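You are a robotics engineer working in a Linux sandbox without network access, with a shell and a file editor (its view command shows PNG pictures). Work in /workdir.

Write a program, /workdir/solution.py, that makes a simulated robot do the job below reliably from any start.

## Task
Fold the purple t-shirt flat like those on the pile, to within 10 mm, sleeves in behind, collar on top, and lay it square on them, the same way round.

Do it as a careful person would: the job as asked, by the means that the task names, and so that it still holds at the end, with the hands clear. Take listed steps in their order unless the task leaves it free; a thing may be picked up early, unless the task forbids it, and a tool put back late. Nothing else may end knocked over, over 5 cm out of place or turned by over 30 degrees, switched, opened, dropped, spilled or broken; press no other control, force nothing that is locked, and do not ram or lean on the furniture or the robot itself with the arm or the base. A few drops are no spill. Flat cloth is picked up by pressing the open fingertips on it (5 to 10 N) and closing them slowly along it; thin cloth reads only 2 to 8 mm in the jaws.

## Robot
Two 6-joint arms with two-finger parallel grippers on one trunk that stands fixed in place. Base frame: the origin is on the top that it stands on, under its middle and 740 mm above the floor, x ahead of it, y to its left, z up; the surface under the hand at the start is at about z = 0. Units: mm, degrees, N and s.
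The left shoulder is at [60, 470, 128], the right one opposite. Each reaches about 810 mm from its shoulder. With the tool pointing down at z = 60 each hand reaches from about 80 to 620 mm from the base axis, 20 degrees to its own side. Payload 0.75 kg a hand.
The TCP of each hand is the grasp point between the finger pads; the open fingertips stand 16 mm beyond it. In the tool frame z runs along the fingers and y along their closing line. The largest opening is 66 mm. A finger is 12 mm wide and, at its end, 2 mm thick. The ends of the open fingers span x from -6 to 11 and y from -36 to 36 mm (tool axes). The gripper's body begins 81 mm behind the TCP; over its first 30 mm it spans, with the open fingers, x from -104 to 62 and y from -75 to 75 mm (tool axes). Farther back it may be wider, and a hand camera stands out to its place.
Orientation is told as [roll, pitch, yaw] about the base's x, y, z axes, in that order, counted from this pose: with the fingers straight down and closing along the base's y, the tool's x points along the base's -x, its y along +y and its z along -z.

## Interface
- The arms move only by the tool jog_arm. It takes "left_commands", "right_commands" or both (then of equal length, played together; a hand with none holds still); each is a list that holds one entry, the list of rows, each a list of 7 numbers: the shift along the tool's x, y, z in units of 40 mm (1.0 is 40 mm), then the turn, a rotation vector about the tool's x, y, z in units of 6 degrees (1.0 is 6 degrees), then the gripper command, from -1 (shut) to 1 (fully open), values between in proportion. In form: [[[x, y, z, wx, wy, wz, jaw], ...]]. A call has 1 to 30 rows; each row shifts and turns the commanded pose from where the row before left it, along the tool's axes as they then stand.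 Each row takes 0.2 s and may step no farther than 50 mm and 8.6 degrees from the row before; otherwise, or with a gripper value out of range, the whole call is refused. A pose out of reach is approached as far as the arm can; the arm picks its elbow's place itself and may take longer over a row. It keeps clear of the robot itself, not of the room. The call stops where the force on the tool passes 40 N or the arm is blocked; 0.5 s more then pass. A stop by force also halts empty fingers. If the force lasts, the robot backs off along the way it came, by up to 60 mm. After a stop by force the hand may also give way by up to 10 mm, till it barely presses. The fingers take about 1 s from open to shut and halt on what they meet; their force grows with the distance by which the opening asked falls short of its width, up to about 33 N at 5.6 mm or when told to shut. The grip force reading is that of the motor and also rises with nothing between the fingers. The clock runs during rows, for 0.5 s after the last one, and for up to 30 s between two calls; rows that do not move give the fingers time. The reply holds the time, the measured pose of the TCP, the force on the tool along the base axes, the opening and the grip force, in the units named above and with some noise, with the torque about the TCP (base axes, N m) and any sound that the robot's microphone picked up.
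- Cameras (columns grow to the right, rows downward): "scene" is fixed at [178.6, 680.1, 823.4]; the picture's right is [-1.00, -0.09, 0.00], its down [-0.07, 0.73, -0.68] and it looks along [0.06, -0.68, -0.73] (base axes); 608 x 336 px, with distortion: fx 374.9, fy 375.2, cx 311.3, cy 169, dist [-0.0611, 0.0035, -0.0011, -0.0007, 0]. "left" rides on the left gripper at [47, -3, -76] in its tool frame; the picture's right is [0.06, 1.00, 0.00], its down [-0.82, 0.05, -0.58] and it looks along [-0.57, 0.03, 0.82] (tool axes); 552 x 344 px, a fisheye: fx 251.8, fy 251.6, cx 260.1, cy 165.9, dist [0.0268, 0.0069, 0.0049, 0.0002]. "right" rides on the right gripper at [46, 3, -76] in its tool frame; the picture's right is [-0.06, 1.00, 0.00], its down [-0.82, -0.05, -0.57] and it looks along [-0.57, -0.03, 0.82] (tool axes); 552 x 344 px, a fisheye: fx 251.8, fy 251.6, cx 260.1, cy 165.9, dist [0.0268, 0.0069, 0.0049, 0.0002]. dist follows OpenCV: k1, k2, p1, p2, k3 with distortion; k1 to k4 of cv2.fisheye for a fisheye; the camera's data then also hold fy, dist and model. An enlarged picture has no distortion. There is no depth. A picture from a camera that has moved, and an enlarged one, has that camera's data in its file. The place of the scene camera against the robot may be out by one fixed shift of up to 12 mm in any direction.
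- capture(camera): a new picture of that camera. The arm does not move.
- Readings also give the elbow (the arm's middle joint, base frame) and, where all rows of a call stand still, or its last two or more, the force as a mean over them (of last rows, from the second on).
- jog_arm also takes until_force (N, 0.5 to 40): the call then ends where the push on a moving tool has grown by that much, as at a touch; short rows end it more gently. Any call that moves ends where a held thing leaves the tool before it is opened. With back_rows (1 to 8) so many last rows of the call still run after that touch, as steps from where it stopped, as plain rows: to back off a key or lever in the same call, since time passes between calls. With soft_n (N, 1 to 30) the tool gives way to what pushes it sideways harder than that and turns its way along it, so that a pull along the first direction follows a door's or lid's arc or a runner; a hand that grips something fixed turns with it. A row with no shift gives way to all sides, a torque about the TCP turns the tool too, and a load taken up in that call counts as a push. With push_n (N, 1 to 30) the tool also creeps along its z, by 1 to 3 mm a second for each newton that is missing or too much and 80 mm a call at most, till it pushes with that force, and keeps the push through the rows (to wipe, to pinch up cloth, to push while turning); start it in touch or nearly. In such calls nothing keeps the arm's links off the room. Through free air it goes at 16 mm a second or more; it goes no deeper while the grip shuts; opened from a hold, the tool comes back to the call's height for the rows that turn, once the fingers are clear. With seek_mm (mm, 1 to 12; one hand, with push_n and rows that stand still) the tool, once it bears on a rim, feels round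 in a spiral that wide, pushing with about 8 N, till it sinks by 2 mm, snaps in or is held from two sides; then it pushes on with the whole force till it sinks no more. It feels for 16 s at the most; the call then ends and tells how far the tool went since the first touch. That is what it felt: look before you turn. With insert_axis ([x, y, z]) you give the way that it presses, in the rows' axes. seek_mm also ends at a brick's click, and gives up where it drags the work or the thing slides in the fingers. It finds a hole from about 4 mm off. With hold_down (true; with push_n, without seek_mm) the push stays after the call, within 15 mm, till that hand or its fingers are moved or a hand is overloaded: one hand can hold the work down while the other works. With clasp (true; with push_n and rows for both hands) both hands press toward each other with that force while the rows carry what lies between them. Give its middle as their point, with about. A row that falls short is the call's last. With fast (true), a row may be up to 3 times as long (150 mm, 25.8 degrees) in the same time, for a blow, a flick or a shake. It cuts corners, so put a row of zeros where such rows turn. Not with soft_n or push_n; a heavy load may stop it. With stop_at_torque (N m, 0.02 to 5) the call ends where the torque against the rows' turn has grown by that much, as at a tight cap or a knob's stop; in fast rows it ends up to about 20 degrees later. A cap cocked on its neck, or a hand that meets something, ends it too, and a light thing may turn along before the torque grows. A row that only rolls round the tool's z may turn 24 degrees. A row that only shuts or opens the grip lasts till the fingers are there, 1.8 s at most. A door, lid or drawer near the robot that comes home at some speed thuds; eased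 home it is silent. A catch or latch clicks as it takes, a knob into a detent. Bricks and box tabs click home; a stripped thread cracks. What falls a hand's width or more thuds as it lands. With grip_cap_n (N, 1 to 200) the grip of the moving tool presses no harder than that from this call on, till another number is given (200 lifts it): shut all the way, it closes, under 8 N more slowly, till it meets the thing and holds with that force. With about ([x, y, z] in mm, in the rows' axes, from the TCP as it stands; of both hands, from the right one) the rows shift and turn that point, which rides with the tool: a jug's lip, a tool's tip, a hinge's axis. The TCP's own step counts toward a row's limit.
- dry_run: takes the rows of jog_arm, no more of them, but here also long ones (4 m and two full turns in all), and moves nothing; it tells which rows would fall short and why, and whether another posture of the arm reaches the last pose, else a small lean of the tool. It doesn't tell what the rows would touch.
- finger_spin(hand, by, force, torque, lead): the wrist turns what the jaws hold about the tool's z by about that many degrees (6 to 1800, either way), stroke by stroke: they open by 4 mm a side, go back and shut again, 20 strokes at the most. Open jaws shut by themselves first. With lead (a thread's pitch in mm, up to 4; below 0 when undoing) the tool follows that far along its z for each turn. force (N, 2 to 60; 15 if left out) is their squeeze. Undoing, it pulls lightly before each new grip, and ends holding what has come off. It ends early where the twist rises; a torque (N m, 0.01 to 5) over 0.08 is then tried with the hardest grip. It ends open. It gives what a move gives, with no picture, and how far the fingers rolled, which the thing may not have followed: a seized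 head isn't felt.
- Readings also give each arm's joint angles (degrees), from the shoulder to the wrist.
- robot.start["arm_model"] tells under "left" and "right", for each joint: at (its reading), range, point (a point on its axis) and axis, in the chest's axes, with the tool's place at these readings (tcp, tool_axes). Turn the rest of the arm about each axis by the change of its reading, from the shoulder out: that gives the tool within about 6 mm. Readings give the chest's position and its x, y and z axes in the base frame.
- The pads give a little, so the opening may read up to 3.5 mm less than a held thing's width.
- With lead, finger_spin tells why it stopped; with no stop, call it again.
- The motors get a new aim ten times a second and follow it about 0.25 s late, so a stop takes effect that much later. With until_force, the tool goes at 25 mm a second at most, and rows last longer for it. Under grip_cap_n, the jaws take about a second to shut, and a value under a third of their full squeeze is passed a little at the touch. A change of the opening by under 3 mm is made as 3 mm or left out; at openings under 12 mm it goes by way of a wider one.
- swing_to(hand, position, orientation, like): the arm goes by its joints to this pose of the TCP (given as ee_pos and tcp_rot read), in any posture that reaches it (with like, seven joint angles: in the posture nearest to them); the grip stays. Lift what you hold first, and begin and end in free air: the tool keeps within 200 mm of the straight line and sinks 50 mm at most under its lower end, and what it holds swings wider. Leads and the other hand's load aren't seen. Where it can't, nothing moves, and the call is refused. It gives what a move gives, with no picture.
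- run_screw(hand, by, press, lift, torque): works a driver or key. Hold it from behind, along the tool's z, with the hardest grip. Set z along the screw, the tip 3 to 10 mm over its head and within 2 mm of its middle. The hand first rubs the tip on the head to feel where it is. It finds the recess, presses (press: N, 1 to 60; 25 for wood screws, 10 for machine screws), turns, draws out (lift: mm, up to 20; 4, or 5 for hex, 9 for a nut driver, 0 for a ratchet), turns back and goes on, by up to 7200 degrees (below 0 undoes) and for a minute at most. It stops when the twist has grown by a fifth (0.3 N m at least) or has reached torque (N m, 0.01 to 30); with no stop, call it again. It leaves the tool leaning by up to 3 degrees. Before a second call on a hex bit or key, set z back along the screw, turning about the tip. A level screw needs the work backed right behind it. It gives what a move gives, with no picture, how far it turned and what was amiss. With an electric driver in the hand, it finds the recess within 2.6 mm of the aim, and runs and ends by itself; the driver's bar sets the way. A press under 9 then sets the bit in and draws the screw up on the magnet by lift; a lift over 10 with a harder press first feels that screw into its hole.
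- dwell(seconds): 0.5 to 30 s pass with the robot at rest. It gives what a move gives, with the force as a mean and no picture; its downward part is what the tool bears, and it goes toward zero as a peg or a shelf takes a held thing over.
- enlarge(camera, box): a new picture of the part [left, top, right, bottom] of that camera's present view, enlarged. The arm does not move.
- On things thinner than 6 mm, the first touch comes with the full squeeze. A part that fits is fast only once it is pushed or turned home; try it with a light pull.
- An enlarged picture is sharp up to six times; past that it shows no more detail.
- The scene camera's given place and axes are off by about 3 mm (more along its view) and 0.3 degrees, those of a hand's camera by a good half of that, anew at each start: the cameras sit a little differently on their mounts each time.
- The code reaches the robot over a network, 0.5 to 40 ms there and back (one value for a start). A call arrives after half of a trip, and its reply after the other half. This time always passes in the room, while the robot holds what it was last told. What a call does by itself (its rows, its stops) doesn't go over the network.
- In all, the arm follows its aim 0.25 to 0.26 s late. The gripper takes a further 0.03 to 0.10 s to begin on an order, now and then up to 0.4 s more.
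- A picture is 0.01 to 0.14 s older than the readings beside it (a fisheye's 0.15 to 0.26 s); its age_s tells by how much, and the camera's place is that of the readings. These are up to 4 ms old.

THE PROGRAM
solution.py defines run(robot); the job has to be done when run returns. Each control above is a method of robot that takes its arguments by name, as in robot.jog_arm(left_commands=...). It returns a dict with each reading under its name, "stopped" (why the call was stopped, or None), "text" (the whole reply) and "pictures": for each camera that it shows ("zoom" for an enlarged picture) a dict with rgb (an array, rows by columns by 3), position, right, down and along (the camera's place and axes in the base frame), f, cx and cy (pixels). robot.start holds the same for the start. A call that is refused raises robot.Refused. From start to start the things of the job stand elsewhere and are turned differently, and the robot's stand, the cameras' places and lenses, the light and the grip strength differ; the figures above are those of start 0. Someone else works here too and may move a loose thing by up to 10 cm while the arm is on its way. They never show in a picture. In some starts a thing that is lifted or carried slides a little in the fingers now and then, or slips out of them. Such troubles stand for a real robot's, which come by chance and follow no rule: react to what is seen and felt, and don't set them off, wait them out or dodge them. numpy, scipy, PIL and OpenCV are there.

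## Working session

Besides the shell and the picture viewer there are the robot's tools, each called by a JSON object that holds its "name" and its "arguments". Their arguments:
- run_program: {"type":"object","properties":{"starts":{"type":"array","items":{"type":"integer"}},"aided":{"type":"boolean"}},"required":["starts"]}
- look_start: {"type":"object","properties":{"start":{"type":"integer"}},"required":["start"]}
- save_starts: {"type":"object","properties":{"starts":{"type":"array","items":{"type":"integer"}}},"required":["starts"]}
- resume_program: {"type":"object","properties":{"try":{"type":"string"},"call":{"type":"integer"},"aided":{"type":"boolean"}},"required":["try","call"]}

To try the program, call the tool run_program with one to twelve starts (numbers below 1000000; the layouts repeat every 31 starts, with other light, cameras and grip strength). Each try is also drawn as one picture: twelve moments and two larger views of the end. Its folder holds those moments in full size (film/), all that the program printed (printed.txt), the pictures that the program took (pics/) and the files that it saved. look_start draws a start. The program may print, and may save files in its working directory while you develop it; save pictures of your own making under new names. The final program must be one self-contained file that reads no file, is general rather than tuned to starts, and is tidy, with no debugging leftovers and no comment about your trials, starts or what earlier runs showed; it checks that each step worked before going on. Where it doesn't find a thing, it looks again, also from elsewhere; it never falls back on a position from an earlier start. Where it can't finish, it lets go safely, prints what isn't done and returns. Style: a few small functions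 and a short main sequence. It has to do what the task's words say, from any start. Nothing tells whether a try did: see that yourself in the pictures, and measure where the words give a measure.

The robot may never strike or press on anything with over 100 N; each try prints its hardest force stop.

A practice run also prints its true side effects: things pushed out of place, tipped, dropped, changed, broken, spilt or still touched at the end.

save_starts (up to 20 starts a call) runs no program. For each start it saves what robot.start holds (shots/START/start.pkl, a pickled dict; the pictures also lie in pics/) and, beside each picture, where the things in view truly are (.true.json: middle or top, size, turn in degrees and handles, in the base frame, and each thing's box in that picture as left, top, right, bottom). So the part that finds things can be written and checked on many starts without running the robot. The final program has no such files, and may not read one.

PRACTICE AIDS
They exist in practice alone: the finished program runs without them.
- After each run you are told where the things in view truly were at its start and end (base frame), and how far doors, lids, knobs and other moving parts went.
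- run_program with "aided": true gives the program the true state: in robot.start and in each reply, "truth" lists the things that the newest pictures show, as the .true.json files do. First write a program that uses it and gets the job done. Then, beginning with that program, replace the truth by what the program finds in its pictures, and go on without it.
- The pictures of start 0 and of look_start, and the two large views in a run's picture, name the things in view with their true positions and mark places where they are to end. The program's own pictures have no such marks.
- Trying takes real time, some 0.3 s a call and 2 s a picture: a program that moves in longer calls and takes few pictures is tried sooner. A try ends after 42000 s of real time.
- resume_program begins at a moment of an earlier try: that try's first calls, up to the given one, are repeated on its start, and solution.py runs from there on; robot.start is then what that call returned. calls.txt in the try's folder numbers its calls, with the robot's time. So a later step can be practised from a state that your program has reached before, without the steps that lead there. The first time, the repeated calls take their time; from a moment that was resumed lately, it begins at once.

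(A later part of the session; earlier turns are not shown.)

```bash
cd /workdir/src; cat core.py
```

```text
"""Unfolds a crumpled t-shirt, folds it like those on the pile and lays it on them."""
import time
from dataclasses import dataclass

import cv2
import numpy as np
from scipy import ndimage
from scipy.optimize import least_squares
from scipy.spatial import ConvexHull, cKDTree
from scipy.spatial.transform import Rotation

HANDS = ("left", "right")
SIDE = {"left": 1, "right": -1}
SHOULDER = {"left": np.array([60.0, 470, 128]), "right": np.array([60.0, -470, 128])}
REST = {hand: np.array([10 * SIDE[hand], -25, 100, 0, 100, 0]) for hand in HANDS}
JOINT_LOW = np.array([-165, -98, 22, -100, 14, -165])
JOINT_HIGH = np.array([165, 65, 170, 100, 120, 165])
HAND_RIM = np.array([[x, s * y, -97] for x, y in ((-104, 0), (-104, 45), (0, 75), (62, 45), (62, 0))
                     for s in (-1, 1)], float)
JOINT_FRICTION = np.array([0.25, 0.6, 0.55, 0.35, 0.22, 0.35])
FAR_LIMIT = 590
OPEN = 66
CELL = 2.0
FOLDED = np.array([189.0, 229])


class Trouble(Exception):
    """A step did not work."""


class Lost(Exception):
    """The job cannot go on."""


class Missed(Trouble):
    """A pinch caught nothing."""


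# ---------------------------------------------------------------- geometry

def rot(axes, *angles):
    """Turns about moving axes in degrees, as matrices; the angles may be arrays."""
    result = np.eye(3)
    for axis, angle in zip(axes, angles):
        cross = np.cross(np.eye(3), np.eye(3)["XYZ".index(axis)])
        angle = np.radians(angle)[..., None, None]
        result = result @ (np.eye(3) + np.sin(angle) * cross + (1 - np.cos(angle)) * (cross @ cross))
    return result


def norm(v):
    return np.linalg.norm(v, axis=-1)


def bearing(v):
    return np.degrees(np.arctan2(v[..., 1], v[..., 0]))


def toward(angle):
    return np.stack([np.cos(np.radians(angle)), np.sin(np.radians(angle))], -1)


def wrap(angle, period=360):
    return (angle + period / 2) % period - period / 2


def at_height(xy, z):
    return np.concatenate([xy, np.broadcast_to(z, np.shape(xy)[:-1])[..., None]], -1)


def grid(*axes):
    return np.stack(np.meshgrid(*axes, indexing="ij"), -1).reshape(-1, len(axes)).astype(float)


@dataclass
class Frame:
    """A garment's place on the table: u runs across it to the right, v along it toward the collar."""
    origin: np.ndarray
    angle: float

    def world(self, uv):
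        return self.origin + np.asarray(uv) @ toward(np.array([self.angle - 90, self.angle]))

    def local(self, xy):
        return (xy - self.origin) @ toward(np.array([self.angle - 90, self.angle])).T


def forward(hand, joints):
    """Fingertip position and tool axes at these joint angles."""
    q = np.moveaxis(joints, -1, 0)
    upper, fore = rot("ZY", q[0], q[1]), rot("ZY", q[0], q[1] + q[2] - 90)
    axes = fore @ rot("XYX", *q[3:]) @ rot("Y", 90)
    return SHOULDER[hand] + upper @ [60, 0, 300] + 300 * fore[..., 0] + 216 * axes[..., 2], axes


def inverse(hand, tip, axes):
    """Joint angles for a fingertip pose; a stretched arm where it is out of reach."""
    wrist = tip - 216 * axes[..., 2] - SHOULDER[hand]
    span = norm(wrist)
    rise = np.degrees(np.arcsin(wrist[..., 2] / span))
    upper, fore = (np.degrees(np.arccos(np.clip((a * a + span ** 2 - b * b) / (2 * a * span), -1, 1)))
                   for a, b in ((305.94, 300), (300, 305.94)))
    rest = np.swapaxes(rot("ZY", bearing(wrist), fore - rise), -1, -2) @ axes @ rot("Y", -90)
    arm = np.stack([bearing(wrist), 78.69 - rise - upper, 11.31 + upper + fore], -1)
    return np.concatenate([arm, Rotation.from_matrix(rest).as_euler("XYX", degrees=True)], -1)


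def swing(tilt):
    """Turns that tilt downward fingers along these level vectors, in degrees."""
    return Rotation.from_rotvec(at_height(tilt[..., ::-1] * [1, -1], 0), degrees=True).as_matrix()


def hand_axes(heading, tilt):
    """Tool axes with the jaws closing across `heading`, the fingers tilted along the vectors `tilt`."""
    return swing(tilt) @ rot("Z", heading) @ np.diag([-1.0, 1, -1])


# ---------------------------------------------------------------- arms

class Arms:
    """Moves both arms along joint paths, allowing for the offsets of their joint readings."""

    def __init__(self, robot):
        self.robot, self.reply = robot, robot.start
        self.offset = {hand: np.zeros(6) for hand in HANDS}
        self.command = {hand: self.read(hand) for hand in HANDS}
        self.opening = {hand: OPEN for hand in HANDS}
        self.queue, self.holding = [], set()
        self.pile, self.pile_top = None, 0.0

    def read(self, hand):
        axes = rot("ZYX", *self.reply[hand + "_tcp_rot"][::-1]) @ np.diag([-1.0, 1, -1])
        return inverse(hand, self.reply[hand + "_ee_pos"] + 16 * axes[:, 2], axes)

    def tip(self, hand, aside=0):
        tip, axes = forward(hand, self.read(hand) + self.offset[hand])
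        return tip + aside * axes[:, 0]

    def aim(self, hand):
        """Joint angles at the end of all that is planned."""
        return (self.queue[-1][0] if self.queue else self.command)[hand] + self.offset[hand]

    def holds(self, hand):
        return self.reply[hand + "_finger_gap"] > 0.8

    def over_pile(self, points, margin):
        return (abs(self.pile.local(points[..., :2])) < FOLDED / 2 + margin).all(-1)

    def strain(self, hand, tip, axes, partner=None, room=0):
        """Joint angles for candidate poses, and how far each breaks a joint limit or a clearance."""
        joints = inverse(hand, tip, axes)
        wrist = tip - 216 * axes[:, :, 2]
        cost = abs(joints - np.clip(joints, JOINT_LOW, JOINT_HIGH)).sum(1)
        cost += np.maximum(0, norm(wrist - SHOULDER[hand]) - 603)
        rim = np.asarray(tip)[..., None, :] + HAND_RIM @ np.swapaxes(axes, 1, 2)
        floor = 15 + (self.pile_top * self.over_pile(rim, 15) if self.pile else 0)
        gaps = [rim[..., 2] - floor, FAR_LIMIT - rim[..., 0]]
        elbow, foot = SHOULDER[hand] + rot("ZY", joints[:, 0], joints[:, 1]) @ [60, 0, 300], SHOULDER[hand] - [0, 0, 105]
        forearm, fingers = np.linspace(wrist, elbow, 4, axis=1), (wrist + 208 * axes[:, :, 2])[:, None]
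        for part, to_foot, to_mast in ((rim, 156, 52), (fingers, 160, 85), (forearm, 188, 106)):
            gaps.append(norm(part - foot) - to_foot)
            gaps.append(np.hypot(part[..., 0] + 0.42 * np.maximum(0, part[..., 2] - 100), part[..., 1]) - to_mast - room)
        if partner is not None:
            middle = np.reshape(tip, (-1, 3)).mean(0)
            for part, size in ((rim, 20), (wrist[:, None], 65)):
                gaps.append((part - (middle + partner) / 2) @ (middle - partner) / norm(middle - partner) - size)
        return joints, cost + sum(np.maximum(0, -gap.min(1)) for gap in gaps)

    def leading(self, hand, trail):
        """The joint path to ask for, so that the soft joints follow `trail` in spite of friction and weight."""
        path = np.array([self.read(hand) + self.offset[hand], *trail])
        friction = JOINT_FRICTION * np.tanh(np.diff(path, axis=0) / 1.5)
        path[:, 1] -= (norm((forward(hand, path)[0] - SHOULDER[hand])[:, :2]) - 205) / 380
        return np.stack([path[:-1] + friction, path[1:] + friction], 1).reshape(-1, 6)

    def plan(self, paths=None, opening=None, step=48.0, rows=1):
        """Queues rows along joint paths {hand: [joints, ...]}, while the jaws go evenly to `opening`."""
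        joints, jaws = self.queue[-1] if self.queue else (self.command, self.opening)
        count = max(map(len, paths.values())) if paths else 1
        fine, cost = {}, np.full(count * 12, 1e-6)
        for hand in HANDS:
            path = [np.clip(q, JOINT_LOW, JOINT_HIGH) - self.offset[hand] for q in (paths or {}).get(hand, [])]
            path = np.array([joints[hand], *path])
            fine[hand] = ndimage.map_coordinates(
                path, grid(np.linspace(0, len(path) - 1, len(cost) + 1), range(6)).T, order=1,
                mode="nearest").reshape(-1, 6)
            tips, axes = forward(hand, fine[hand])
            turns = Rotation.from_matrix(np.swapaxes(axes[:-1], 1, 2) @ axes[1:]).magnitude()
            cost = np.max([cost, norm(np.diff(tips - 16 * axes[..., 2], axis=0)) / step, np.degrees(turns) / 8.2], 0)
        total = np.concatenate([[0], np.cumsum(cost)])
        rows = max(rows, int(np.ceil(total[-1])))
        for part in np.arange(1, rows + 1) / rows:
            self.queue.append((
                {h: np.array([np.interp(part * total[-1], total, q) for q in fine[h].T]) for h in HANDS},
                {h: jaws[h] + part * ((opening or {}).get(h, jaws[h]) - jaws[h]) for h in HANDS}))

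    def rows(self, hand, states):
        tips, axes = forward(hand, np.array([self.command[hand]] + [joints[hand] for joints, _ in states]))
        shift = np.einsum("nij,ni->nj", axes[:-1], np.diff(tips - 16 * axes[..., 2], axis=0))
        turn = Rotation.from_matrix(np.swapaxes(axes[:-1], 1, 2) @ axes[1:]).as_rotvec(degrees=True)
        jaws = np.clip([2 * opening[hand] / OPEN - 1 for _, opening in states], -1, 1)
        return np.column_stack([shift / 40, turn / 6, jaws]).tolist()

    def play(self):
        """Runs the queued rows; raises Trouble where the robot ends them early."""
        queue, self.queue = self.queue, []
        for first in range(0, len(queue), 30):
            states = queue[first:first + 30]
            moving = [h for h in HANDS if any(norm(q[h] - self.command[h]) > 1e-6 or jaws[h] != self.opening[h]
                                              for q, jaws in states)] or HANDS
            self.reply = self.robot.jog_arm(**{hand + "_commands": [self.rows(hand, states)] for hand in moving})
            self.command, self.opening = states[-1]
            if self.reply["stopped"] or "out of reach" in self.reply["text"]:
                self.command = {h: self.read(h) if h in moving else self.command[h] for h in HANDS}
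                raise Trouble(self.reply["stopped"] or "a pose was out of reach")

    def others_away(self, paths):
        """These paths, and for each other empty hand one to its resting place."""
        return {h: [REST[h]] for h in HANDS if h not in self.holding} | paths


# ---------------------------------------------------------------- cameras

@dataclass
class Picture:
    hand: str
    joints: np.ndarray
    rgb: np.ndarray


class Eyes:
    """The two hand cameras: choosing views, calibrating the joint offsets, mapping the table."""

    def __init__(self, arms):
        self.arms, self.lens, self.mount = arms, {}, {}
        self.random = np.random.default_rng(0)
        for hand in HANDS:
            self.lens[hand] = lens = arms.robot.start["pictures"][hand]
            tip, axes = forward(hand, arms.read(hand))
            self.mount[hand] = (axes.T @ (lens["position"] - tip),
                                axes.T @ np.column_stack([lens["right"], lens["down"], lens["along"]]))

    def camera(self, hand, joints):
        tip, axes = forward(hand, joints)
        return tip + axes @ self.mount[hand][0], axes @ self.mount[hand][1]

    def project(self, hand, joints, points, margin=0):
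        """Pixels of points, and how well each is seen from above (0 where the fingers hide it)."""
        lens, (place, axes) = self.lens[hand], self.camera(hand, joints)
        sight = points - place[..., None, :]
        local = sight @ axes
        off_axis = norm(local[..., :2]) + 1e-9
        angle = np.arctan2(off_axis, local[..., 2])
        radius = angle * np.polyval([*lens["dist"][::-1], 1], angle ** 2)
        shift = local[..., :2] * (radius / off_axis)[..., None] * [lens["f"], lens["fy"]]
        pixels = shift + [lens["cx"], lens["cy"]]
        across, down = abs(shift[..., 0]), shift[..., 1]
        clear = ((down < 0.28 * np.clip(across - 90, 0, 130) - 66 - margin)
                 | (across < 0.24 * np.maximum(0, down + 35) + 68 - margin))
        clear &= (norm(shift) < 255 - margin) & (abs(pixels[..., 1] - 171.5) < 169 - margin)
        return pixels, clear * (-sight[..., 2] / norm(sight)).clip(0) ** 2 / norm(sight)

    def views(self, hand, target, heights, count=3000, slant=0.45):
        """Random safe joint angles at which the hand's camera looks toward `target`."""
        draw = lambda low, high: self.random.uniform(low, high, count)
        place, turn = self.mount[hand]
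        spread = slant * heights[1] + max(0, norm(target[:2] - SHOULDER[hand][:2]) - 500)
        camera = target + at_height(toward(draw(0, 360)) * draw(0, spread)[:, None], draw(*heights))
        sight = target - camera
        axes = rot("ZYZ", bearing(sight), np.degrees(np.arccos(sight[:, 2] / norm(sight))), draw(-180, 180))
        axes = axes @ rot("XY", draw(-32, 30), draw(-25, 25)) @ turn.T
        tips = camera - axes @ place
        joints, cost = self.arms.strain(hand, tips, axes, room=55)
        return joints[(cost == 0) & (tips[:, 2] > self.arms.pile_top + 110) & (joints[:, 2] > 38) & (joints[:, 2] < 135)]

    def take(self, hand, views):
        """Pictures from these views, with the other arm out of the way."""
        pictures = []
        for joints in sorted(views, key=lambda q: q[5] * np.sign(views[0][5] - self.arms.aim(hand)[5])):
            self.arms.plan(self.arms.others_away({hand: [joints]}), {hand: OPEN})
            self.arms.plan(rows=2)
            try:
                self.arms.play()
            except (Trouble, self.arms.robot.Refused) as trouble:
                print("A view was left out:", trouble)
                continue
            rgb = self.arms.robot.capture(camera=hand)["pictures"][hand]["rgb"]
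            pictures.append(Picture(hand, self.arms.read(hand), rgb))
        return pictures

    def cover(self, hand, points, heights, most=4):
        """Pictures that together show `points` from as nearly above as the arm allows."""
        views = self.views(hand, points.mean(0), heights)
        quality = self.project(hand, views, points, margin=6)[1]
        quality = np.sqrt(quality / quality.max())
        quality[quality < 0.5 * quality.max(0)] = 0
        chosen, have = [], np.zeros(len(points))
        while len(chosen) < most and (not chosen or (have[quality.max(0) > 0] == 0).any()):
            travel = abs(views - (chosen[-1] if chosen else self.arms.aim(hand))).max(1)
            best = np.argmax(np.maximum(quality - have, 0).sum(1) * (1 - travel / 1500))
            chosen.append(views[best])
            have = np.maximum(have, quality[best])
        return self.take(hand, chosen)

    def view_from(self, hand, points, place):
        """The joint angles that show the most of `points` with the camera nearest to `place`."""
        views = self.views(hand, points.mean(0), (260, 430), 6000, 0.9)
        hidden = (self.project(hand, views, points, margin=6)[1] == 0).mean(1)
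        return views[np.argmin(norm((self.camera(hand, views)[0] - place) * [1, 1, 0.4]) + 1000 * hidden)]

    def chart(self, pictures, low, high, height):
        """The pictures laid on the level plane at `height`, without what the pile hides there."""
        shape = ((np.asarray(high) - low) / CELL).astype(int)
        points = at_height(low + CELL * grid(range(shape[0]), range(shape[1])), height)
        rgb, best = np.zeros((*shape, 3), np.uint8), np.zeros(shape)
        for picture in pictures:
            joints = picture.joints + self.arms.offset[picture.hand]
            pixels, quality = self.project(picture.hand, joints, points)
            if self.arms.pile and height < self.arms.pile_top / 2:
                camera = self.camera(picture.hand, joints)[0]
                for part in np.linspace(0, self.arms.pile_top / camera[2], 4):
                    quality[self.arms.over_pile(points + part * (camera - points), 9)] = 0
            better = quality.reshape(shape) > best
            laid = cv2.remap(picture.rgb, pixels.reshape(*shape, 2).astype(np.float32), None, cv2.INTER_LINEAR)
            rgb[better], best[better] = laid[better], quality.reshape(shape)[better]
        return Chart(np.asarray(low), rgb, best > 0)

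    def sight_print(self, hand, mark):
        """Joint angles and pixels of the print's marks, from a variety of wrist postures."""
        views = self.views(hand, mark, (260, 540), 12000)
        ring = mark + at_height(85 * toward(np.arange(0, 360, 45)), 0)
        pixels, quality = self.project(hand, views, ring, margin=12)
        good = quality.min(1) > 0.45 * quality.min(1).max()
        views, traits = views[good], np.column_stack([views[good], pixels[good].mean(1) / 3])
        chosen = [0]
        while len(chosen) < 10:
            chosen.append(np.argmax(cKDTree(traits[chosen]).query(traits)[0]))
        return self.sightings(self.take(hand, views[chosen]), mark)

    def sightings(self, pictures, mark):
        found = [(picture, self.chart([picture], mark[:2] - 200, mark[:2] + 200, mark[2]).marks()) for picture in pictures]
        return [(p.joints, self.project(p.hand, p.joints + self.arms.offset[p.hand], at_height(marks, mark[2]))[0])
                for p, marks in found if marks is not None]

    def find_print(self, pictures, mark):
        """The three marks of the print near `mark`, in space, from one hand's pictures; or None."""
        hand, sightings = pictures[0].hand, self.sightings(pictures, mark)
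        if len(sightings) < 2:
            return None
        joints, pixels = map(np.array, zip(*sightings))
        misfit = lambda x: (self.project(hand, joints + self.arms.offset[hand], x.reshape(3, 3))[0] - pixels).ravel()
        return least_squares(misfit, np.tile(mark, 3), loss="soft_l1").x.reshape(3, 3)

    def section(self, pictures, middle, height):
        """The points round `middle` on the level plane at `height` that all pictures show as cloth."""
        charts = [self.chart([picture], middle - 220, middle + 220, height) for picture in pictures]
        inside = np.all([chart.cloth | ~chart.seen for chart in charts], 0) & (sum(chart.seen for chart in charts) > 1)
        inside = ndimage.binary_opening(inside)
        return charts[0].xy[inside & largest(ndimage.binary_dilation(inside, iterations=12))]

    def calibrate(self, mark):
        """Fits joint offsets and camera mounts to views of the print near `mark`; gives its three marks."""
        sightings = {hand: [] for hand in HANDS}
        for hand in HANDS * 3:
            if len(sightings[hand]) < 7:
                sightings[hand] += self.sight_print(hand, mark)
        if min(map(len, sightings.values())) < 5:
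            raise Trouble("the print on the pile was not seen often enough")
        spread = np.tile([1.2, 0.5, 0.5, 4, 4, 4, 0.2, 0.2, 0.2, 1, 1, 1], 2)
        mounts = dict(self.mount)

        def misfit(x):
            errors = []
            for hand, values in zip(HANDS, (x[9:] * spread).reshape(2, 12)):
                self.arms.offset[hand] = values[:6]
                self.mount[hand] = mounts[hand][0] + values[9:], mounts[hand][1] @ rot("XYZ", *values[6:9])
                joints, pixels = map(np.array, zip(*sightings[hand]))
                errors += [self.project(hand, joints + values[:6], x[:9].reshape(3, 3))[0] - pixels]
            return np.append(np.concatenate(errors) / 0.6, x[9:])

        rough = least_squares(misfit, np.append(np.tile(mark, 3), np.zeros(24)))
        fit = least_squares(misfit, rough.x, loss="soft_l1")
        if np.percentile(abs(misfit(fit.x)[:-24]), 85) > 3.5:
            self.arms.offset, self.mount = {hand: np.zeros(6) for hand in HANDS}, mounts
            raise Trouble("the views of the pile do not agree")
        print("CAL", list(map(len, sightings.values())), np.percentile(abs(fit.fun[:-24]), 85).round(2), fit.x[:9], self.arms.offset)  # DBG
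        return fit.x[:9].reshape(3, 3)


@dataclass
class Chart:
    """A top view of the table; rows run along x, columns along y."""
    corner: np.ndarray
    rgb: np.ndarray
    seen: np.ndarray

    def __post_init__(self):
        red, green, blue = np.moveaxis(cv2.GaussianBlur(self.rgb.astype(np.float32), (0, 0), 0.7), -1, 0)
        total = red + green + blue + 20
        self.green = green
        self.purple = self.seen & (blue - green > 0.04 * total) & (red - green > 0.02 * total)
        self.cloth = ndimage.binary_fill_holes(self.purple)
        self.yellow = self.seen & self.cloth & (green - blue > 0.07 * total)
        self.xy = self.corner + CELL * np.stack(np.indices(self.seen.shape), -1)

    def at(self, layer, points):
        cells = np.moveaxis(points - self.corner, -1, 0) / CELL
        return ndimage.map_coordinates(layer.astype(np.float32), cells, order=0)

    def note(self):
        """Middle of the largest yellow print on purple cloth, or None."""
        spot = self.yellow & largest(ndimage.binary_dilation(self.yellow, iterations=4))
        return self.xy[spot].mean(0) if spot.sum() > 80 else None

    def marks(self):
        """The note's middle and a point in the left and the right half of the lettering, or None."""
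        note = self.note()
        if note is None:
            return None
        top = ndimage.binary_fill_holes(ndimage.binary_closing(self.purple, iterations=6))
        top = ndimage.binary_erosion(top, iterations=2) & (norm(self.xy - note) < 125)
        ink = top * np.maximum(0, self.green / np.median(self.green[top]) - 1.4)
        yellow = ndimage.binary_propagation(self.yellow & (ink > 0), mask=ink > 0.1)
        white = largest(ndimage.binary_dilation((ink > 0.3) & ~yellow, iterations=5)) & ~yellow & (ink > 0)
        if min(yellow.sum(), white.sum()) < 80 or not self.seen[ndimage.binary_dilation(yellow | white)].all():
            return None
        note, middle = (np.average(self.xy[part], 0, ink[part]) for part in (yellow, white))
        variance, axes = np.linalg.eigh(np.cov(self.xy[white].T, aweights=ink[white]))
        half = axes[:, 1] * np.sqrt(variance[1]) * np.sign(np.linalg.det([axes[:, 1], note - middle]))
        return np.array([note, middle - half, middle + half]) if variance[0] < 64 and 28 < norm(half) < 48 else None


def largest(mask):
    labels, _ = ndimage.label(mask)
    return labels == 1 + np.argmax(np.bincount(labels.ravel(), minlength=2)[1:])


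# ---------------------------------------------------------------- the shirt

HALF_PATTERN = np.array([[157, 0], [157, 255], [195, 240], [247, 322], [157, 380], [62, 418], [53, 435], [22, 425]], float)
PATTERN = np.concatenate([HALF_PATTERN, HALF_PATTERN[::-1] * [-1, 1]])


def trace(polygon, spacing):
    """Evenly spaced points round a counter-clockwise polygon, and the bearings of its outward normals."""
    closed = np.vstack([polygon, polygon[:1]])
    along = np.concatenate([[0], np.cumsum(norm(np.diff(closed, axis=0)))])
    points = np.column_stack([np.interp(np.arange(0, along[-1], spacing), along, c) for c in closed.T])
    return points, bearing(np.roll(points, -1, 0) - np.roll(points, 1, 0)) - 90


OUTLINE, OUTLINE_NORMALS = trace(PATTERN, 6)
NECK = OUTLINE[:, 1] > 412
SHOULDERS = (OUTLINE[:, 1] > 385) & ~NECK
HEM = OUTLINE[:, 1] < 1
SIDES = (OUTLINE[:, 1] < 220) & ~HEM
SLEEVES = abs(OUTLINE[:, 0]) > 175


def shape_terms(uv):
    """The terms by which the pattern may shift, shear and bend at these places."""
    u, v = np.moveaxis((np.asarray(uv) - [0, 220]) / 200, -1, 0)
    return np.stack([np.ones_like(u), u, v, u * v, v * v], -1)


class Shirt:
    """The shirt as one chart shows it: its edge, and the place where its pattern fits that best."""

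    def __init__(self, chart, before=None):
        self.chart, self.mask, self.drawn_from = chart, largest(ndimage.binary_opening(chart.cloth)), None
        self.area = self.mask.sum() * CELL ** 2
        if self.area < 8000:
            raise Trouble("the shirt is not in view")
        self.points = chart.xy[self.mask]
        contour = cv2.findContours(self.mask.astype(np.uint8), cv2.RETR_EXTERNAL, cv2.CHAIN_APPROX_NONE)[0][0]
        edge = ndimage.gaussian_filter1d(chart.corner + CELL * contour[:, 0, ::-1], 1.2, axis=0, mode="wrap")
        self.edge, self.normals = trace(edge, 4)
        self.tree = cKDTree(self.edge)
        if before:
            self.frame, self.warp = before.frame, before.warp
            self.fits = self.match(self.frame, self.warp, 14)[0]
        else:
            self.frame, self.warp, self.fits = max(map(self.refine, self.guesses()), key=lambda fit: fit[2] @ (1 + NECK))

    def guesses(self):
        peaks = []
        for angle in range(0, 360, 3):
            own, seen = np.nonzero(abs(wrap(OUTLINE_NORMALS[:, None] + angle - 90 - self.normals)) < 20)
            origins = self.edge[seen] - Frame(np.zeros(2), angle).world(OUTLINE)[own]
            votes, *bins = np.histogram2d(*origins.T, [np.arange(-900, 1300, 8)] * 2, weights=1.0 + NECK[own])
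            votes = cv2.GaussianBlur(votes, (3, 3), 0.8)
            cell = np.unravel_index(votes.argmax(), votes.shape)
            peaks.append((votes.max(), Frame(bins[0][list(cell)] + 4.0, angle)))
        return [frame for _, frame in sorted(peaks, key=lambda peak: -peak[0])[:12]]

    def match(self, frame, warp, reach):
        """Which points of the pattern lie within reach of the edge, the edge's normals there and how far off it is."""
        points = frame.world(OUTLINE) + shape_terms(OUTLINE) @ warp
        distance, near = self.tree.query(points)
        fits = (distance < reach) & (abs(wrap(OUTLINE_NORMALS + frame.angle - 90 - self.normals[near])) < 35)
        normals = toward(self.normals[near][fits])
        return fits, normals, ((self.edge[near] - points)[fits] * normals).sum(1)

    def refine(self, frame):
        """Draws the pattern onto the edge, letting it give a little; tells which of its points get there."""
        warp, stiffness = np.zeros((5, 2)), np.diag(np.repeat([0.02, 0.4, 0.4, 1.2, 1.2], 2))
        for reach in (14, 18, 18, 18, 16, 14, 12, 10, 8, 8):
            fits, normals, errors = self.match(frame, warp, reach)
            slope = (shape_terms(OUTLINE[fits])[:, :, None] * normals[:, None]).reshape(-1, 10)
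            errors += slope @ warp.ravel()
            warp = np.linalg.solve(slope.T @ slope + stiffness, slope.T @ errors).reshape(5, 2)
        return frame, warp, fits

    def place(self, uv):
        """Where these places of the pattern lie on the table."""
        return self.frame.world(uv) + shape_terms(uv) @ self.warp

    def course(self, start, end):
        return bearing(self.place(end) - self.place(start))

    def shear(self):
        return wrap(self.course([0, 0], [0, 425]) - self.course([-100, 220], [100, 220]) - 90)

    def covered(self, us, vs):
        """Those of these places of the pattern on which cloth lies."""
        places = grid(us, vs)
        places = places[self.chart.at(self.mask, self.place(places)) > 0]
        if len(places) == 0:
            raise Trouble("the shirt is not where it lay")
        return places

    def reach(self, side, vs):
        """How far the cloth reaches out to that side at these places along the pattern."""
        return np.array([side * self.covered(side * np.arange(270), [v])[-1, 0] for v in vs])

    def fit(self, part, side=0):
        """The share of that part of the pattern (on that side) which lies on the edge."""
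        return self.fits[part & (OUTLINE[:, 0] * side >= 0)].mean()

    def face_up(self):
        chest = norm(self.chart.xy[self.chart.yellow & self.mask] - self.place([0, 318])) < 55
        return chest.sum() > 100
```

```bash
cd /workdir/src; cat hands.py; sed -n 268,286p job14.py; nproc; uptime
```

```text
# ---------------------------------------------------------------- handling cloth

@dataclass
class Move:
    """One hand pinches at `grip`, closing along the bearing `line`, and follows `path`.

    The rows of the path are x, y, z, the turn about the upright and the wanted tilt along x and y. Fully `anchored`,
    one finger stays at `grip` and the other comes to it from along `line`; with a `slant` it comes in under the first.
    """
    grip: np.ndarray
    line: float
    path: np.ndarray
    opening: float = 42
    anchored: float = 1
    slack: float = 0.3
    level: float = 0
    slant: float = 0

    def middle(self, line):
        """The place between the open fingertips, if they stand along that bearing."""
        half, (out, up) = self.anchored * self.opening / 2, toward(self.slant)
        return at_height(self.grip + half * out * toward(line), half * up)

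    def depth(self, hand, reached):
        """The height to ask for, given the one reached at a touch; a finger that slides in under cloth only rests."""
        if self.slant:
            return max(reached, self.level + 3) - 0.5
        return max(self.level, reached - 6) - norm(self.grip - SHOULDER[hand][:2]) / 70


def contact(axes):
    """How far along the tool's x the part of a fingertip lies that meets a level surface."""
    return np.clip(2.5 - 40 * axes[..., 2, 0], -5, 10)


def spaced(path):
    """The path without its first point, cut into short steps; columns that are left out are zero."""
    path = np.array([np.pad(row, (0, 7 - len(row))) for row in path], float)
    counts = np.ceil(norm(np.diff(path[:, :4], axis=0) * [1, 1, 1, 4]) / 70 + 1e-6).astype(int)
    return np.concatenate([np.linspace(a, b, n + 1)[1:] for a, b, n in zip(path, path[1:], counts)])


class Hands:
    """Pinches cloth, carries it and lets it go."""
    PINCHES = grid(range(-60, 61, 6), range(-42, 49, 3), (-8, 0, 8))
    CARRIES = grid((-60, -25, 0, 25, 60), range(-104, 105, 8), range(-104, 105, 8))

    def __init__(self, arms):
        self.arms, self.heading, self.contact = arms, {}, {}

    def pinch_pose(self, hand, move, heading, partner):
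        """The best heading near `heading` and its tool axes for this pinch, and what they cost."""
        turn, tilt, cant = self.PINCHES.T
        axes = hand_axes(heading + turn, tilt[:, None] * toward(heading + turn) + cant[:, None] * toward(heading + turn + 90))
        axes = swing(-move.slant * toward(move.line + turn)) @ axes
        cost = abs(turn) / move.slack + 0.7 * abs(tilt - move.path[0, 4:6] @ toward(heading)) + 3 * abs(cant)
        middle = move.middle(move.line)
        cost += 1000 * (move.level < self.arms.pile_top / 2 and self.arms.over_pile(middle, move.opening / 2 + 10))
        for point in (at_height(move.grip, move.level - 7), middle + [0, 0, move.level + 35]):
            tips = point - contact(axes)[:, None] * axes[:, :, 0]
            joints, strain = self.arms.strain(hand, tips, axes, None if partner is None else point + partner)
            cost += 20 * strain + np.maximum(0, 45 - joints[:, 2]) + 0.03 * abs(joints[:, 5])
        best = cost.argmin()
        return heading + turn[best], axes[best], cost[best]

    def trail(self, hand, joints, heading, path, partners=None, held=0):
        """Joint angles along a path, tilted as nearly as wanted as the arm allows, and their cost."""
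        turn, tilt = self.CARRIES[:, 0], self.CARRIES[:, 1:]
        trail, total = [joints], 0
        for index, point in enumerate(path):
            axes = hand_axes(heading + point[3] + turn, tilt)
            tips = point[:3] - held * axes[:, :, 0]
            options, strain = self.arms.strain(hand, tips, axes, None if partners is None else partners[index, :3])
            cost = norm(tilt - point[4:6]) + 2 * abs(turn) + 20 * strain
            cost += np.maximum(0, 45 - options[:, 2])
            travel = norm(options - trail[-1])
            jump = 5 * np.maximum(0, travel - 65)
            best = np.argmin(cost + jump + 0.004 * travel ** 2)
            total += cost[best] / len(path) + 20 * strain[best] + jump[best] + 0.0004 * travel[best] ** 2
            trail.append(options[best])
        return trail[1:], total

    def prepare(self, moves):
        """For each hand the pinch (middle, tool axes), the path's joint angles and its first heading; and the cost of all."""
        plans, total = {}, 0
        for hand, move in moves.items():
            other = next((moves[h] for h in moves if h != hand), None)
            options = []
            for side in (-90, 90):
                heading, axes, cost = self.pinch_pose(hand, move, move.line + side, other and at_height(other.grip - move.grip, 0))
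                trail, more = self.trail(hand, inverse(hand, at_height(move.grip, move.level), axes), move.line + side,
                                         move.path, other and other.path, contact(axes))
                options.append((cost + more, move.middle(heading - side), axes, trail, move.line + side))
            cost, *plans[hand] = min(options, key=lambda option: option[0])
            total += cost
        return plans, total

    def touch(self, moves):
        """Sets the open fingertips on the cloth for these moves {hand: Move}.

        Gives their plans, and a function from a hand and a place to joint angles that press there.
        """
        plans, cost = self.prepare(moves)
        print("touch", round(cost), {h: (m.grip.round(), round(m.line), np.round(m.path[-1]), plans[h][2][-1].round()) for h, m in moves.items()})  # DBG
        if cost > 900:
            raise Trouble("the cloth is out of reach")
        arms = self.arms
        corner = {h: contact(plans[h][1]) * plans[h][1][:, 0] for h in moves}
        pose = lambda hand, point, z: inverse(hand, point + [0, 0, z] - corner[hand], plans[hand][1])
        hover = {h: pose(h, plans[h][0], moves[h].level + 35) for h in moves}
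        centre = np.mean([move.grip for move in moves.values()], 0)
        apart = {h: 60 * (moves[h].grip - centre) / (1 + norm(moves[h].grip - centre)) for h in moves}
        arms.plan(arms.others_away({h: [self.shifted(h, hover[h], [*apart[h], 110])] for h in moves}),
                  {h: moves[h].opening for h in moves})
        arms.plan({h: [self.shifted(h, hover[h], [0, 0, 50])] for h in moves})
        arms.plan({h: [hover[h]] for h in moves}, step=30)
        arms.play()
        lag = {h: arms.command[h] - arms.read(h) for h in moves}
        arms.plan({h: [pose(h, plans[h][0], moves[h].level + 3) + lag[h]] for h in moves}, step=12)
        try:
            arms.play()
        except Trouble as trouble:
            print("The cloth is thick here:", trouble)
        print("lag", {h: (arms.tip(h) + corner[h] - plans[h][0] - [0, 0, moves[h].level + 3]).round(1) for h in moves})  # DBG
        depth = {h: moves[h].depth(h, (arms.tip(h) + corner[h] - plans[h][0])[2]) for h in moves}
        return plans, lambda hand, point: pose(hand, point, depth[hand]) + lag[hand]

    def pinch(self, moves):
        """Takes hold for these moves {hand: Move}; gives their joint paths."""
        arms = self.arms
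        plans, pressing = self.touch(moves)
        dip = 2 * any(move.slant for move in moves.values())
        arms.plan({h: [pressing(h, plans[h][0] + [0, 0, dip])] for h in moves})
        arms.plan({h: [pressing(h, at_height(moves[h].grip, -dip))] for h in moves}, dict.fromkeys(moves, 0), rows=6)
        arms.plan(rows=1)
        try:
            arms.play()
        except Trouble as trouble:
            print("The cloth is thick here:", trouble)
            arms.plan(opening=dict.fromkeys(moves, 0))
            arms.play()
        snap("pinch", *moves)  # DBG
        print("   out", {h: Frame(moves[h].grip, moves[h].line).local((arms.tip(h) + contact(plans[h][1]) * plans[h][1][:, 0])[:2]).round() for h in moves})  # DBG
        arms.holding |= set(moves)
        self.heading |= {h: plans[h][3] for h in moves}
        self.contact |= {h: contact(plans[h][1]) for h in moves}
        if not all(map(arms.holds, moves)):
            raise Missed("the pinch caught nothing")
        return {h: plans[h][2] for h in moves}

    def slide(self, hand, start, end):
        """Presses the open fingertips on the cloth at `start` and draws it along the table to `end`."""
        move = Move(start, bearing(end - start) + 90, np.array([[*end, 40, 0, 0, 0]]), opening=60, anchored=0)
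        pressing = self.touch({hand: move})[1]
        for point in (start, end):
            self.arms.plan({hand: [pressing(hand, at_height(point, 2))]}, step=15)
        self.arms.plan(rows=1)
        self.rise([hand])

    def carry(self, moves, meanwhile=()):
        """Does these moves; a free hand may follow joint paths {hand: [joints, ...]} meanwhile."""
        self.run(self.pinch(moves), {h: moves[h].path for h in moves}, meanwhile=meanwhile)

    def follow(self, paths, step=48):
        """Carries what is held on along these paths {hand: rows}."""
        partner = lambda hand: next((paths[h] for h in paths if h != hand), None)
        self.run({h: self.trail(h, self.arms.aim(h), self.heading[h], paths[h], partner(h), self.contact[h])[0]
                  for h in paths}, paths, step)

    def run(self, trails, paths, step=48, meanwhile=()):
        self.heading |= {h: self.heading[h] + paths[h][-1][3] for h in paths}
        self.arms.plan({h: self.arms.leading(h, trails[h]) for h in trails} | dict(meanwhile), step=step)
        self.arms.play()
        print('   off', {h: (self.arms.tip(h) - forward(h, trails[h][-1])[0]).round().tolist() for h in trails})  # DBG
        self.check()

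    def check(self):
        if not all(self.arms.holds(hand) for hand in self.arms.holding):
            raise Trouble("the cloth is not in the jaws")

    def shifted(self, hand, joints, shift):
        """Joint angles with the fingertips shifted, leaning otherwise only where the arm needs it."""
        tip, axes = forward(hand, joints)
        same, strain = self.arms.strain(hand, tip + shift, axes[None])
        if strain[0] == 0:
            return same[0]
        lean = np.degrees(np.arccos(min(1, -axes[2, 2]))) * toward(bearing(axes[:, 2]))
        heading = bearing((hand_axes(0, lean).T @ axes)[:, 1] * [-1, 1, 1]) - 90
        return self.trail(hand, joints, heading, [np.array([*tip + shift, 0, *lean])])[0][0]

    def release(self, direction, stroke=0):
        """Opens the jaws toward that bearing, strokes the cloth flat by that much and rises."""
        arms = self.arms
        hands, arms.holding = sorted(arms.holding), set()
        snap("held", *hands)  # DBG
        for shift, rows in ((13, 3), (1 + stroke, 1)):
            arms.plan({h: [self.shifted(h, arms.aim(h), at_height(shift * toward(direction), 0))] for h in hands},
                      dict.fromkeys(hands, 30), step=20, rows=rows)
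        self.rise(hands)

    def rise(self, hands):
        for height in (45, 80):
            self.arms.plan({h: [self.shifted(h, self.arms.aim(h), [0, 0, height])] for h in hands})
        self.arms.play()
        for side in (-1, 1):
            edge = shirt.edge[shirt.tree.query(shirt.place([side * 105, 401]))[1]]
            out = toward(shirt.course([0, 0], [0, 425]) - 20 * side)
            try:
                if not cramped(edge + 20 * out):
                    self.hands.slide("left", edge - 15 * out, edge + 7 * out)
            except Trouble as trouble:
                self.recover(trouble)
        return self.look_bench()

    def lay_by_hem(self, shirt):
        grips = self.hem_grips(shirt)
        hang = waypoint(self.bench, 320, 495, norm(grips["left"] - grips["right"]) + 14)
        start = self.take(grips, shirt.course([0, 100], [0, 0]), hang, 0.5)
        self.lay(start, hang, hang[4], self.bench, ((470, 455), (53, 55), (28, 12)), 25)
        return self.look_bench()

    def is_flat(self, shirt):
        ease = np.interp(self.steps.count("lay_by_shoulders"), [1, 5], [0, 1])
2
 23:36:33 up 11:57,  0 users,  load average: 0.21, 0.15, 0.05
```

```bash
cd /workdir; ls; ls tries 2>/dev/null | tail -5; grep -rh "JUDGE" $(find . -path "*037*" -name printed.txt) | head -40; echo; grep -rh "JUDGE" $(find . -path "*036*" -name printed.txt) | head -40
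```

```text
dev
pics
runs
shots
solution.py
src
start0
```

```bash
cd /workdir/dev 2>/dev/null && ls && cat lays.py && cat t20.py
```

```text
__pycache__
att.py
cal2.py
cal3.py
calib0.py
calib1.py
cands.py
charts.py
csteps.py
dry.py
e1.py
e2.py
folds.py
fr.py
fr2.py
gaps.py
hull.py
last.py
lays.py
lib.py
m1.py
maps.py
mock.py
off2.py
offl.py
pk.py
pm.py
pm2.py
pr.py
pr2.py
roll.py
ropes.py
sheet.py
shl.py
sim.py
sites.py
sl.py
snaps.py
st1.py
steps.py
t1.py
t10.py
t11.py
t12.py
t13.py
t14.py
t15.py
t16.py
t17.py
t18.py
t19.py
t2.py
t20.py
t21.py
t22.py
t23.py
t24.py
t25.py
t26.py
t27.py
t28.py
t29.py
t3.py
t30.py
t31.py
t32.py
t33.py
t34.py
t35.py
t36.py
t4.py
t5.py
t6.py
t7.py
t8.py
t9.py
tri.py
truth.pkl
from att import *
import sim,json; S=sim.load()
def job(d,call):
    class R: start=dict(pickle.load(open('/workdir/shots/0/start.pkl','rb'))); Refused=KeyError
    j=S.Job(R); s=d.split('start')[-1]
    for h in S.HANDS:
        J=json.load(open(f'{d}/pics/000_{h}.json' if os.path.exists(f'{d}/pics/000_{h}.json') else f'/workdir/shots/{s}/pics/000_{h}.json')); j.eyes.lens[h]={**J,'f':J.get('f',J.get('fx'))}
    S.restore(j,f'{d}/s{call}.state'); return j
def lays(runs):
    out=[]
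    for run in runs:
        f=f'/tmp/lays{run}.pkl'
        if not os.path.exists(f):
            L=[]
            for a in attempts(run):
                if not(a['pack'] and 'judge' in a): continue
                d=a['dir']; n,c=load(a,'package'); j=job(d,c['call']); P=[S.Picture(*p) for p in pickle.load(open(f"{d}/p{n.split('_')[0]}.pkl",'rb'))]
                ln=c['lines'][0]; F=S.Frame(ln[0],S.bearing(ln[1]-ln[0])); a['F']=(F.origin,F.angle)
                a['sec']={z:F.local(j.eyes.section(P,ln.mean(0),z)) for z in(3,12,25)}; K=np.array(c['truth']['own_corners']+[c['truth']['neck']]); a['K']=np.c_[F.local(K[:,:2]),K[:,2]]
                n,c=load(a,'corner'); K=np.array(c['truth']['own_corners']+[c['truth']['neck']]); a['K0']=F.local(K[:,:2]); a['pattern']=F.local(c['lines'][0])
                ch=S.Chart(c['corner'],c['rgb'],c['seen']); a['strip']=F.local(ch.xy[S.largest(ch.cloth)])
                n,c=load(a,'end'); j=job(d,c['call']); P=[S.Picture(*p) for p in pickle.load(open(f"{d}/p{n.split('_')[0]}.pkl",'rb'))]; pile=j.arms.pile; a['pile']=(pile.origin,pile.angle)
                a['end']={z:pile.local(j.eyes.section(P,pile.origin,j.arms.pile_top+z)) for z in(2,13,22)}; K=np.array(c['truth']['own_corners']+[c['truth']['neck']]); a['K1']=np.c_[pile.local(K[:,:2]),K[:,2]]
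                a['truth']=c['truth']; a['ptruth']=c['pile']; a['run']=run; a['name']=f"{run[1:]}/{a['start']}#{a['k']}"; L.append(a)
            pickle.dump(L,open(f,'wb'))
        out+=pickle.load(open(f,'rb'))
    return out
def outline(im,pts,px,col):
    m=np.zeros(im.shape[:2],np.uint8); p=px(pts); ok=(p>=0).all(1)&(p[:,0]<m.shape[1])&(p[:,1]<m.shape[0]); m[p[ok,1],p[ok,0]]=1
    cv2.polylines(im,cv2.findContours(cv2.morphologyEx(m,cv2.MORPH_CLOSE,np.ones((4,4))),cv2.RETR_EXTERNAL,cv2.CHAIN_APPROX_NONE)[0],True,col,1)
if __name__=='__main__':
    ims=[]; sc=.8; px=lambda uv:np.c_[(uv[:,0]+125)*sc,(145-uv[:,1])*sc].round().astype(int)
    for a in lays(sys.argv[1:]):
        im=np.full((int(290*sc),int(250*sc),3),255,np.uint8); cv2.rectangle(im,*map(tuple,px(np.array([[-94.5,114.5],[94.5,-114.5]]))),(0,200,0))
        T=lambda p:p[:,:2]*[-1,1]+[0,-105]
        outline(im,T(a['strip']),px,(200,200,200)); outline(im,T(a['sec'][12]),px,(255,0,0)); outline(im,a['end'][13],px,(0,0,255))
        for p in px(T(a['K'])): cv2.circle(im,tuple(p),2,(255,0,0),-1)
        for p in px(a['K1']): cv2.circle(im,tuple(p),2,(0,0,255),-1)
        ims.append(label(im,a['name']+' t%.0f'%a['judge']['turn']))
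    sheet(ims,8)
from csteps import *
import collections
C=collections.defaultdict(list); D=collections.defaultdict(list); E=collections.defaultdict(list)
for s in steps():
    if s['kind']!='rope' or not s['next'] or not s['next']['next']: continue
    p=s['prev']; a=lab(p,p['grips'][-1][1]); b=lab(s,s['grips'][0][1]) if s['grips'] and s['next']['kind']=='corners' else 'x'
    ok=s['next']['kind']=='corners' and s['next']['next']['kind'] in('shoulders','hem')
    C[a,b].append(ok); D[s['run'],p['kind']].append(ok); E[p['kind'],a].append(ok)
for T in (C,D,E):
    for k,v in sorted(T.items(),key=lambda kv:(-len(kv[1]) if T is C else kv[0])): 
        if len(v)>1: print(k,f'{sum(v)}/{len(v)}',end=';  ')
    print('\n')
```

```bash
cd /workdir; ls runs | tail -30 | tr '\n' ' '; echo; for d in runs/037*; do echo $d; grep -h -A1 "JUDGE" $d/printed.txt | grep -v '^--' | cut -c1-200; done 2>&1 | head -90
```

```text
031_start27 031_start3 032_start21 033_start21 034_start27 035_start10 035_start13 035_start17 035_start18 035_start19 035_start21 035_start24 035_start25 035_start26 035_start27 035_start28 035_start4 036_start5 037_start10 037_start15 037_start16 037_start17 037_start21 037_start23 037_start30 037_start4 037_start6 037_start7 037_start8 037_start9 
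runs/037_start10
runs/037_start15
runs/037_start16
runs/037_start17
runs/037_start21
runs/037_start23
runs/037_start30
runs/037_start4
runs/037_start6
runs/037_start7
runs/037_start8
runs/037_start9
```

```bash
cd /workdir; ls runs/037_start10 | grep -v -E '\.(state|pkl|png|npz|jpg)$' | head; for d in runs/037*; do echo $d; grep -h -A1 "JUDGE" $d/*.txt | grep -v '^--' | cut -c1-200; done 2>&1 | head -90; cat runs/036_start5/printed.txt; tail -3 runs/036_start5/calls.txt
```

```text
calls.txt
film
log.txt
pics
printed.txt
solution.py
runs/037_start10
JUDGE foot [ 88.1  99.  126.4] body [ 89.   99.9 124.6] far 110 collar 16 turn -5.0 fill 0.908 z [32.1 30.9 27.4]
ERRORS {'width': 0.14, 'length': 0.54, 'place': 0.89, 'squareness': 0.83, 'height': 0.86, 'collar': 0.6, 'turn': 0.62} Sun Jan  3 21:19:17 2027
JUDGE foot [ 92.   94.8 119.8] body [ 89.9  93.  118.1] far 112 collar 7 turn -1.2 fill 0.933 z [31.6 27.3 27. ]
ERRORS {'width': 0.57, 'length': 0.23, 'place': 0.45, 'squareness': 0.61, 'height': 0.82, 'collar': 0.27, 'turn': 0.15} Sun Jan  3 23:01:59 2027
runs/037_start15
JUDGE foot [ 91.6  90.7 115.7] body [ 92.6  86.7 115.4] far 108 collar 8 turn -2.7 fill 0.931 z [31.4 30.5 30.6]
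ERRORS {'width': 1.1, 'length': 1.05, 'place': 0.51, 'squareness': 0.63, 'height': 0.88, 'collar': 0.55, 'turn': 0.34} Sun Jan  3 21:02:08 2027
JUDGE foot [ 92.5  98.8 118.3] body [ 94.9  98.8 117.1] far 117 collar 17 turn -5.9 fill 0.885 z [31.8 28.9 31. ]
ERRORS {'width': 0.67, 'length': 0.33, 'place': 0.1, 'squareness': 1.05, 'height': 0.87, 'collar': 0.81, 'turn': 0.73} Sun Jan  3 22:23:45 2027
runs/037_start16
JUDGE foot [ 90.7  90.9 117. ] body [ 89.   86.6 115.9] far 121 collar -4 turn -0.1 fill 0.944 z [36.6 33.6 34.7]
ERRORS {'width': 1.63, 'length': 0.67, 'place': 0.2, 'squareness': 0.5, 'height': 1.0, 'collar': 0.15, 'turn': 0.01} Sun Jan  3 20:49:41 2027
JUDGE foot [ 98.7  97.  117.5] body [ 97.2  98.3 116.3] far 120 collar -23 turn 9.4 fill 0.847 z [37.1 30.3 36. ]
ERRORS {'width': 0.67, 'length': 0.63, 'place': 0.13, 'squareness': 1.39, 'height': 0.98, 'collar': 1.13, 'turn': 1.18} Sun Jan  3 22:01:37 2027
JUDGE foot [ 96.9  92.2 118.3] body [ 96.5  91.7 118.5] far 97 collar -3 turn 0.2 fill 0.940 z [29.  29.9 29.9]
ERRORS {'width': 0.05, 'length': 2.46, 'place': 1.16, 'squareness': 0.55, 'height': 0.85, 'collar': 0.08, 'turn': 0.02} Sun Jan  3 23:24:26 2027
runs/037_start17
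JUDGE foot [104.3 105.9 113.5] body [102.9 101.  111.1] far 124 collar -3 turn -1.7 fill 0.910 z [24.1 21.1 20.7]
ERRORS {'width': 2.75, 'length': 0.53, 'place': 0.59, 'squareness': 0.82, 'height': 0.63, 'collar': 0.17, 'turn': 0.21} Sun Jan  3 21:57:01 2027
runs/037_start21
JUDGE foot [102.2  93.  128.7] body [102.9  92.  127.2] far 106 collar 13 turn -8.0 fill 0.877 z [30.5 30.5 31.8]
ERRORS {'width': 0.74, 'length': 0.18, 'place': 1.28, 'squareness': 1.12, 'height': 0.88, 'collar': 0.85, 'turn': 1.0} Sun Jan  3 20:51:58 2027
JUDGE foot [ 94.5  90.2 122.9] body [ 93.4  90.4 119.9] far 114 collar 7 turn -5.9 fill 0.918 z [29.2 25.3 29.5]
ERRORS {'width': 0.45, 'length': 0.61, 'place': 0.48, 'squareness': 0.75, 'height': 0.8, 'collar': 0.45, 'turn': 0.74} Sun Jan  3 21:52:18 2027
JUDGE foot [109.4  92.6 129.5] body [107.2  94.3 129.7] far 111 collar -36 turn 8.7 fill 0.869 z [28.5 29.3 31.9]
ERRORS {'width': 2.1, 'length': 1.01, 'place': 1.05, 'squareness': 1.19, 'height': 0.85, 'collar': 1.48, 'turn': 1.09} Sun Jan  3 23:10:53 2027
runs/037_start23
JUDGE foot [ 95.8 101.3 105.8] body [ 95.6  99.6 102.8] far 125 collar -11 turn 3.1 fill 0.947 z [25.9 21.2 21.8]
ERRORS {'width': 1.13, 'length': 0.47, 'place': 1.11, 'squareness': 0.49, 'height': 0.66, 'collar': 0.64, 'turn': 0.39} Sun Jan  3 21:24:51 2027
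JUDGE foot [ 99.   90.5 112. ] body [ 99.2  90.3 108.5] far 119 collar 13 turn -5.5 fill 0.889 z [32.4 25.7 28.5]
ERRORS {'width': 0.05, 'length': 0.45, 'place': 0.49, 'squareness': 1.0, 'height': 0.82, 'collar': 0.84, 'turn': 0.69} Sun Jan  3 22:56:23 2027
runs/037_start30
JUDGE foot [ 88.3  93.6 126.5] body [ 86.2  91.2 125.1] far 108 collar 7 turn -2.8 fill 0.898 z [36.7 30.  29.4]
ERRORS {'width': 1.38, 'length': 0.15, 'place': 1.05, 'squareness': 0.92, 'height': 0.92, 'collar': 0.25, 'turn': 0.36} Sun Jan  3 20:49:32 2027
runs/037_start4
JUDGE foot [ 96.1  98.6 115.7] body [ 96.2  96.6 113.7] far 116 collar 14 turn -5.1 fill 0.907 z [36.5 34.9 31.8]
ERRORS {'width': 0.83, 'length': 0.2, 'place': 0.02, 'squareness': 0.85, 'height': 0.98, 'collar': 0.68, 'turn': 0.63} Sun Jan  3 21:25:06 2027
JUDGE foot [ 92.4  95.7 117.9] body [ 93.5  95.8 115.8] far 119 collar 0 turn -3.6 fill 0.927 z [32.4 29.3 29.2]
ERRORS {'width': 0.33, 'length': 0.58, 'place': 0.12, 'squareness': 0.67, 'height': 0.87, 'collar': 0.05, 'turn': 0.45} Sun Jan  3 22:36:49 2027
JUDGE foot [ 98.6  93.9 120.9] body [ 98.6  91.9 120.8] far 110 collar 24 turn -12.6 fill 0.918 z [25.9 34.  31.1]
ERRORS {'width': 0.22, 'length': 0.28, 'place': 0.6, 'squareness': 0.74, 'height': 0.87, 'collar': 1.31, 'turn': 1.58} Sun Jan  3 23:27:58 2027
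runs/037_start6
JUDGE foot [ 95.3  94.5 121. ] body [ 95.   92.9 119.4] far 108 collar 21 turn -3.8 fill 0.915 z [33.1 28.2 31.9]
ERRORS {'width': 0.12, 'length': 0.62, 'place': 0.74, 'squareness': 0.78, 'height': 0.89, 'collar': 1.12, 'turn': 0.47} Sun Jan  3 22:18:41 2027
JUDGE foot [ 89.5 101.3 116.7] body [ 89.5 100.2 114.6] far 110 collar 7 turn -2.8 fill 0.907 z [32.9 27.9 24.9]
ERRORS {'width': 0.25, 'length': 0.83, 'place': 0.54, 'squareness': 0.85, 'height': 0.82, 'collar': 0.12, 'turn': 0.35} Sun Jan  3 23:14:18 2027
runs/037_start7
JUDGE foot [ 98.6  96.5 122.8] body [ 97.5  95.3 123.4] far 111 collar 10 turn -7.6 fill 0.908 z [27.3 26.4 29.4]
ERRORS {'width': 0.69, 'length': 0.04, 'place': 0.68, 'squareness': 0.84, 'height': 0.79, 'collar': 0.51, 'turn': 0.95} Sun Jan  3 21:43:52 2027
JUDGE foot [ 93.7  92.2 122.1] body [ 93.7  90.4 121.5] far 113 collar 14 turn -6.2 fill 0.930 z [34.8 29.2 34.8]
ERRORS {'width': 0.42, 'length': 0.36, 'place': 0.49, 'squareness': 0.63, 'height': 0.94, 'collar': 0.78, 'turn': 0.78} Sun Jan  3 23:09:43 2027
runs/037_start8
JUDGE foot [ 93.9  98.3 109.6] body [ 95.4  98.  105.1] far 124 collar -7 turn -0.8 fill 0.932 z [30.  23.2 23.5]
ERRORS {'width': 0.67, 'length': 0.33, 'place': 0.92, 'squareness': 0.62, 'height': 0.73, 'collar': 0.39, 'turn': 0.1} Sun Jan  3 22:20:58 2027
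JUDGE foot [ 90.8  90.8 109.2] body [ 90.8  89.  106.1] far 128 collar -8 turn 0.6 fill 0.924 z [33.1 26.8 31.8]
ERRORS {'width': 1.03, 'length': 0.41, 'place': 1.1, 'squareness': 0.69, 'height': 0.87, 'collar': 0.36, 'turn': 0.07} Sun Jan  3 23:24:03 2027
runs/037_start9
JUDGE foot [ 88.6 108.6 117.3] body [ 87.9 106.7 116.4] far 111 collar 28 turn -9.8 fill 0.913 z [26.4 29.7 28.7]
ERRORS {'width': 1.07, 'length': 0.71, 'place': 1.04, 'squareness': 0.79, 'height': 0.81, 'collar': 0.93, 'turn': 1.23} Sun Jan  3 20:48:52 2027
JUDGE foot [ 94.  108.9 108.8] body [ 93.   98.5 106. ] far 119 collar 15 turn -6.4 fill 0.882 z [31.7 30.5 30.8]
ERRORS {'width': 1.85, 'length': 0.91, 'place': 0.77, 'squareness': 1.08, 'height': 0.89, 'collar': 0.42, 'turn': 0.8} Sun Jan  3 23:10:59 2027
Looking for the pile again: no print is in view
Looking for the pile again: no print is in view
Looking for the pile again: no print is in view
Looking for the pile again: no print is in view
Not done for the shirt: folding it and laying it on the pile (no pile stands on the right, and only the left has room for folding)
17 32.3 s capture
18 33.9 s jog_arm
19 40.4 s jog_arm
```

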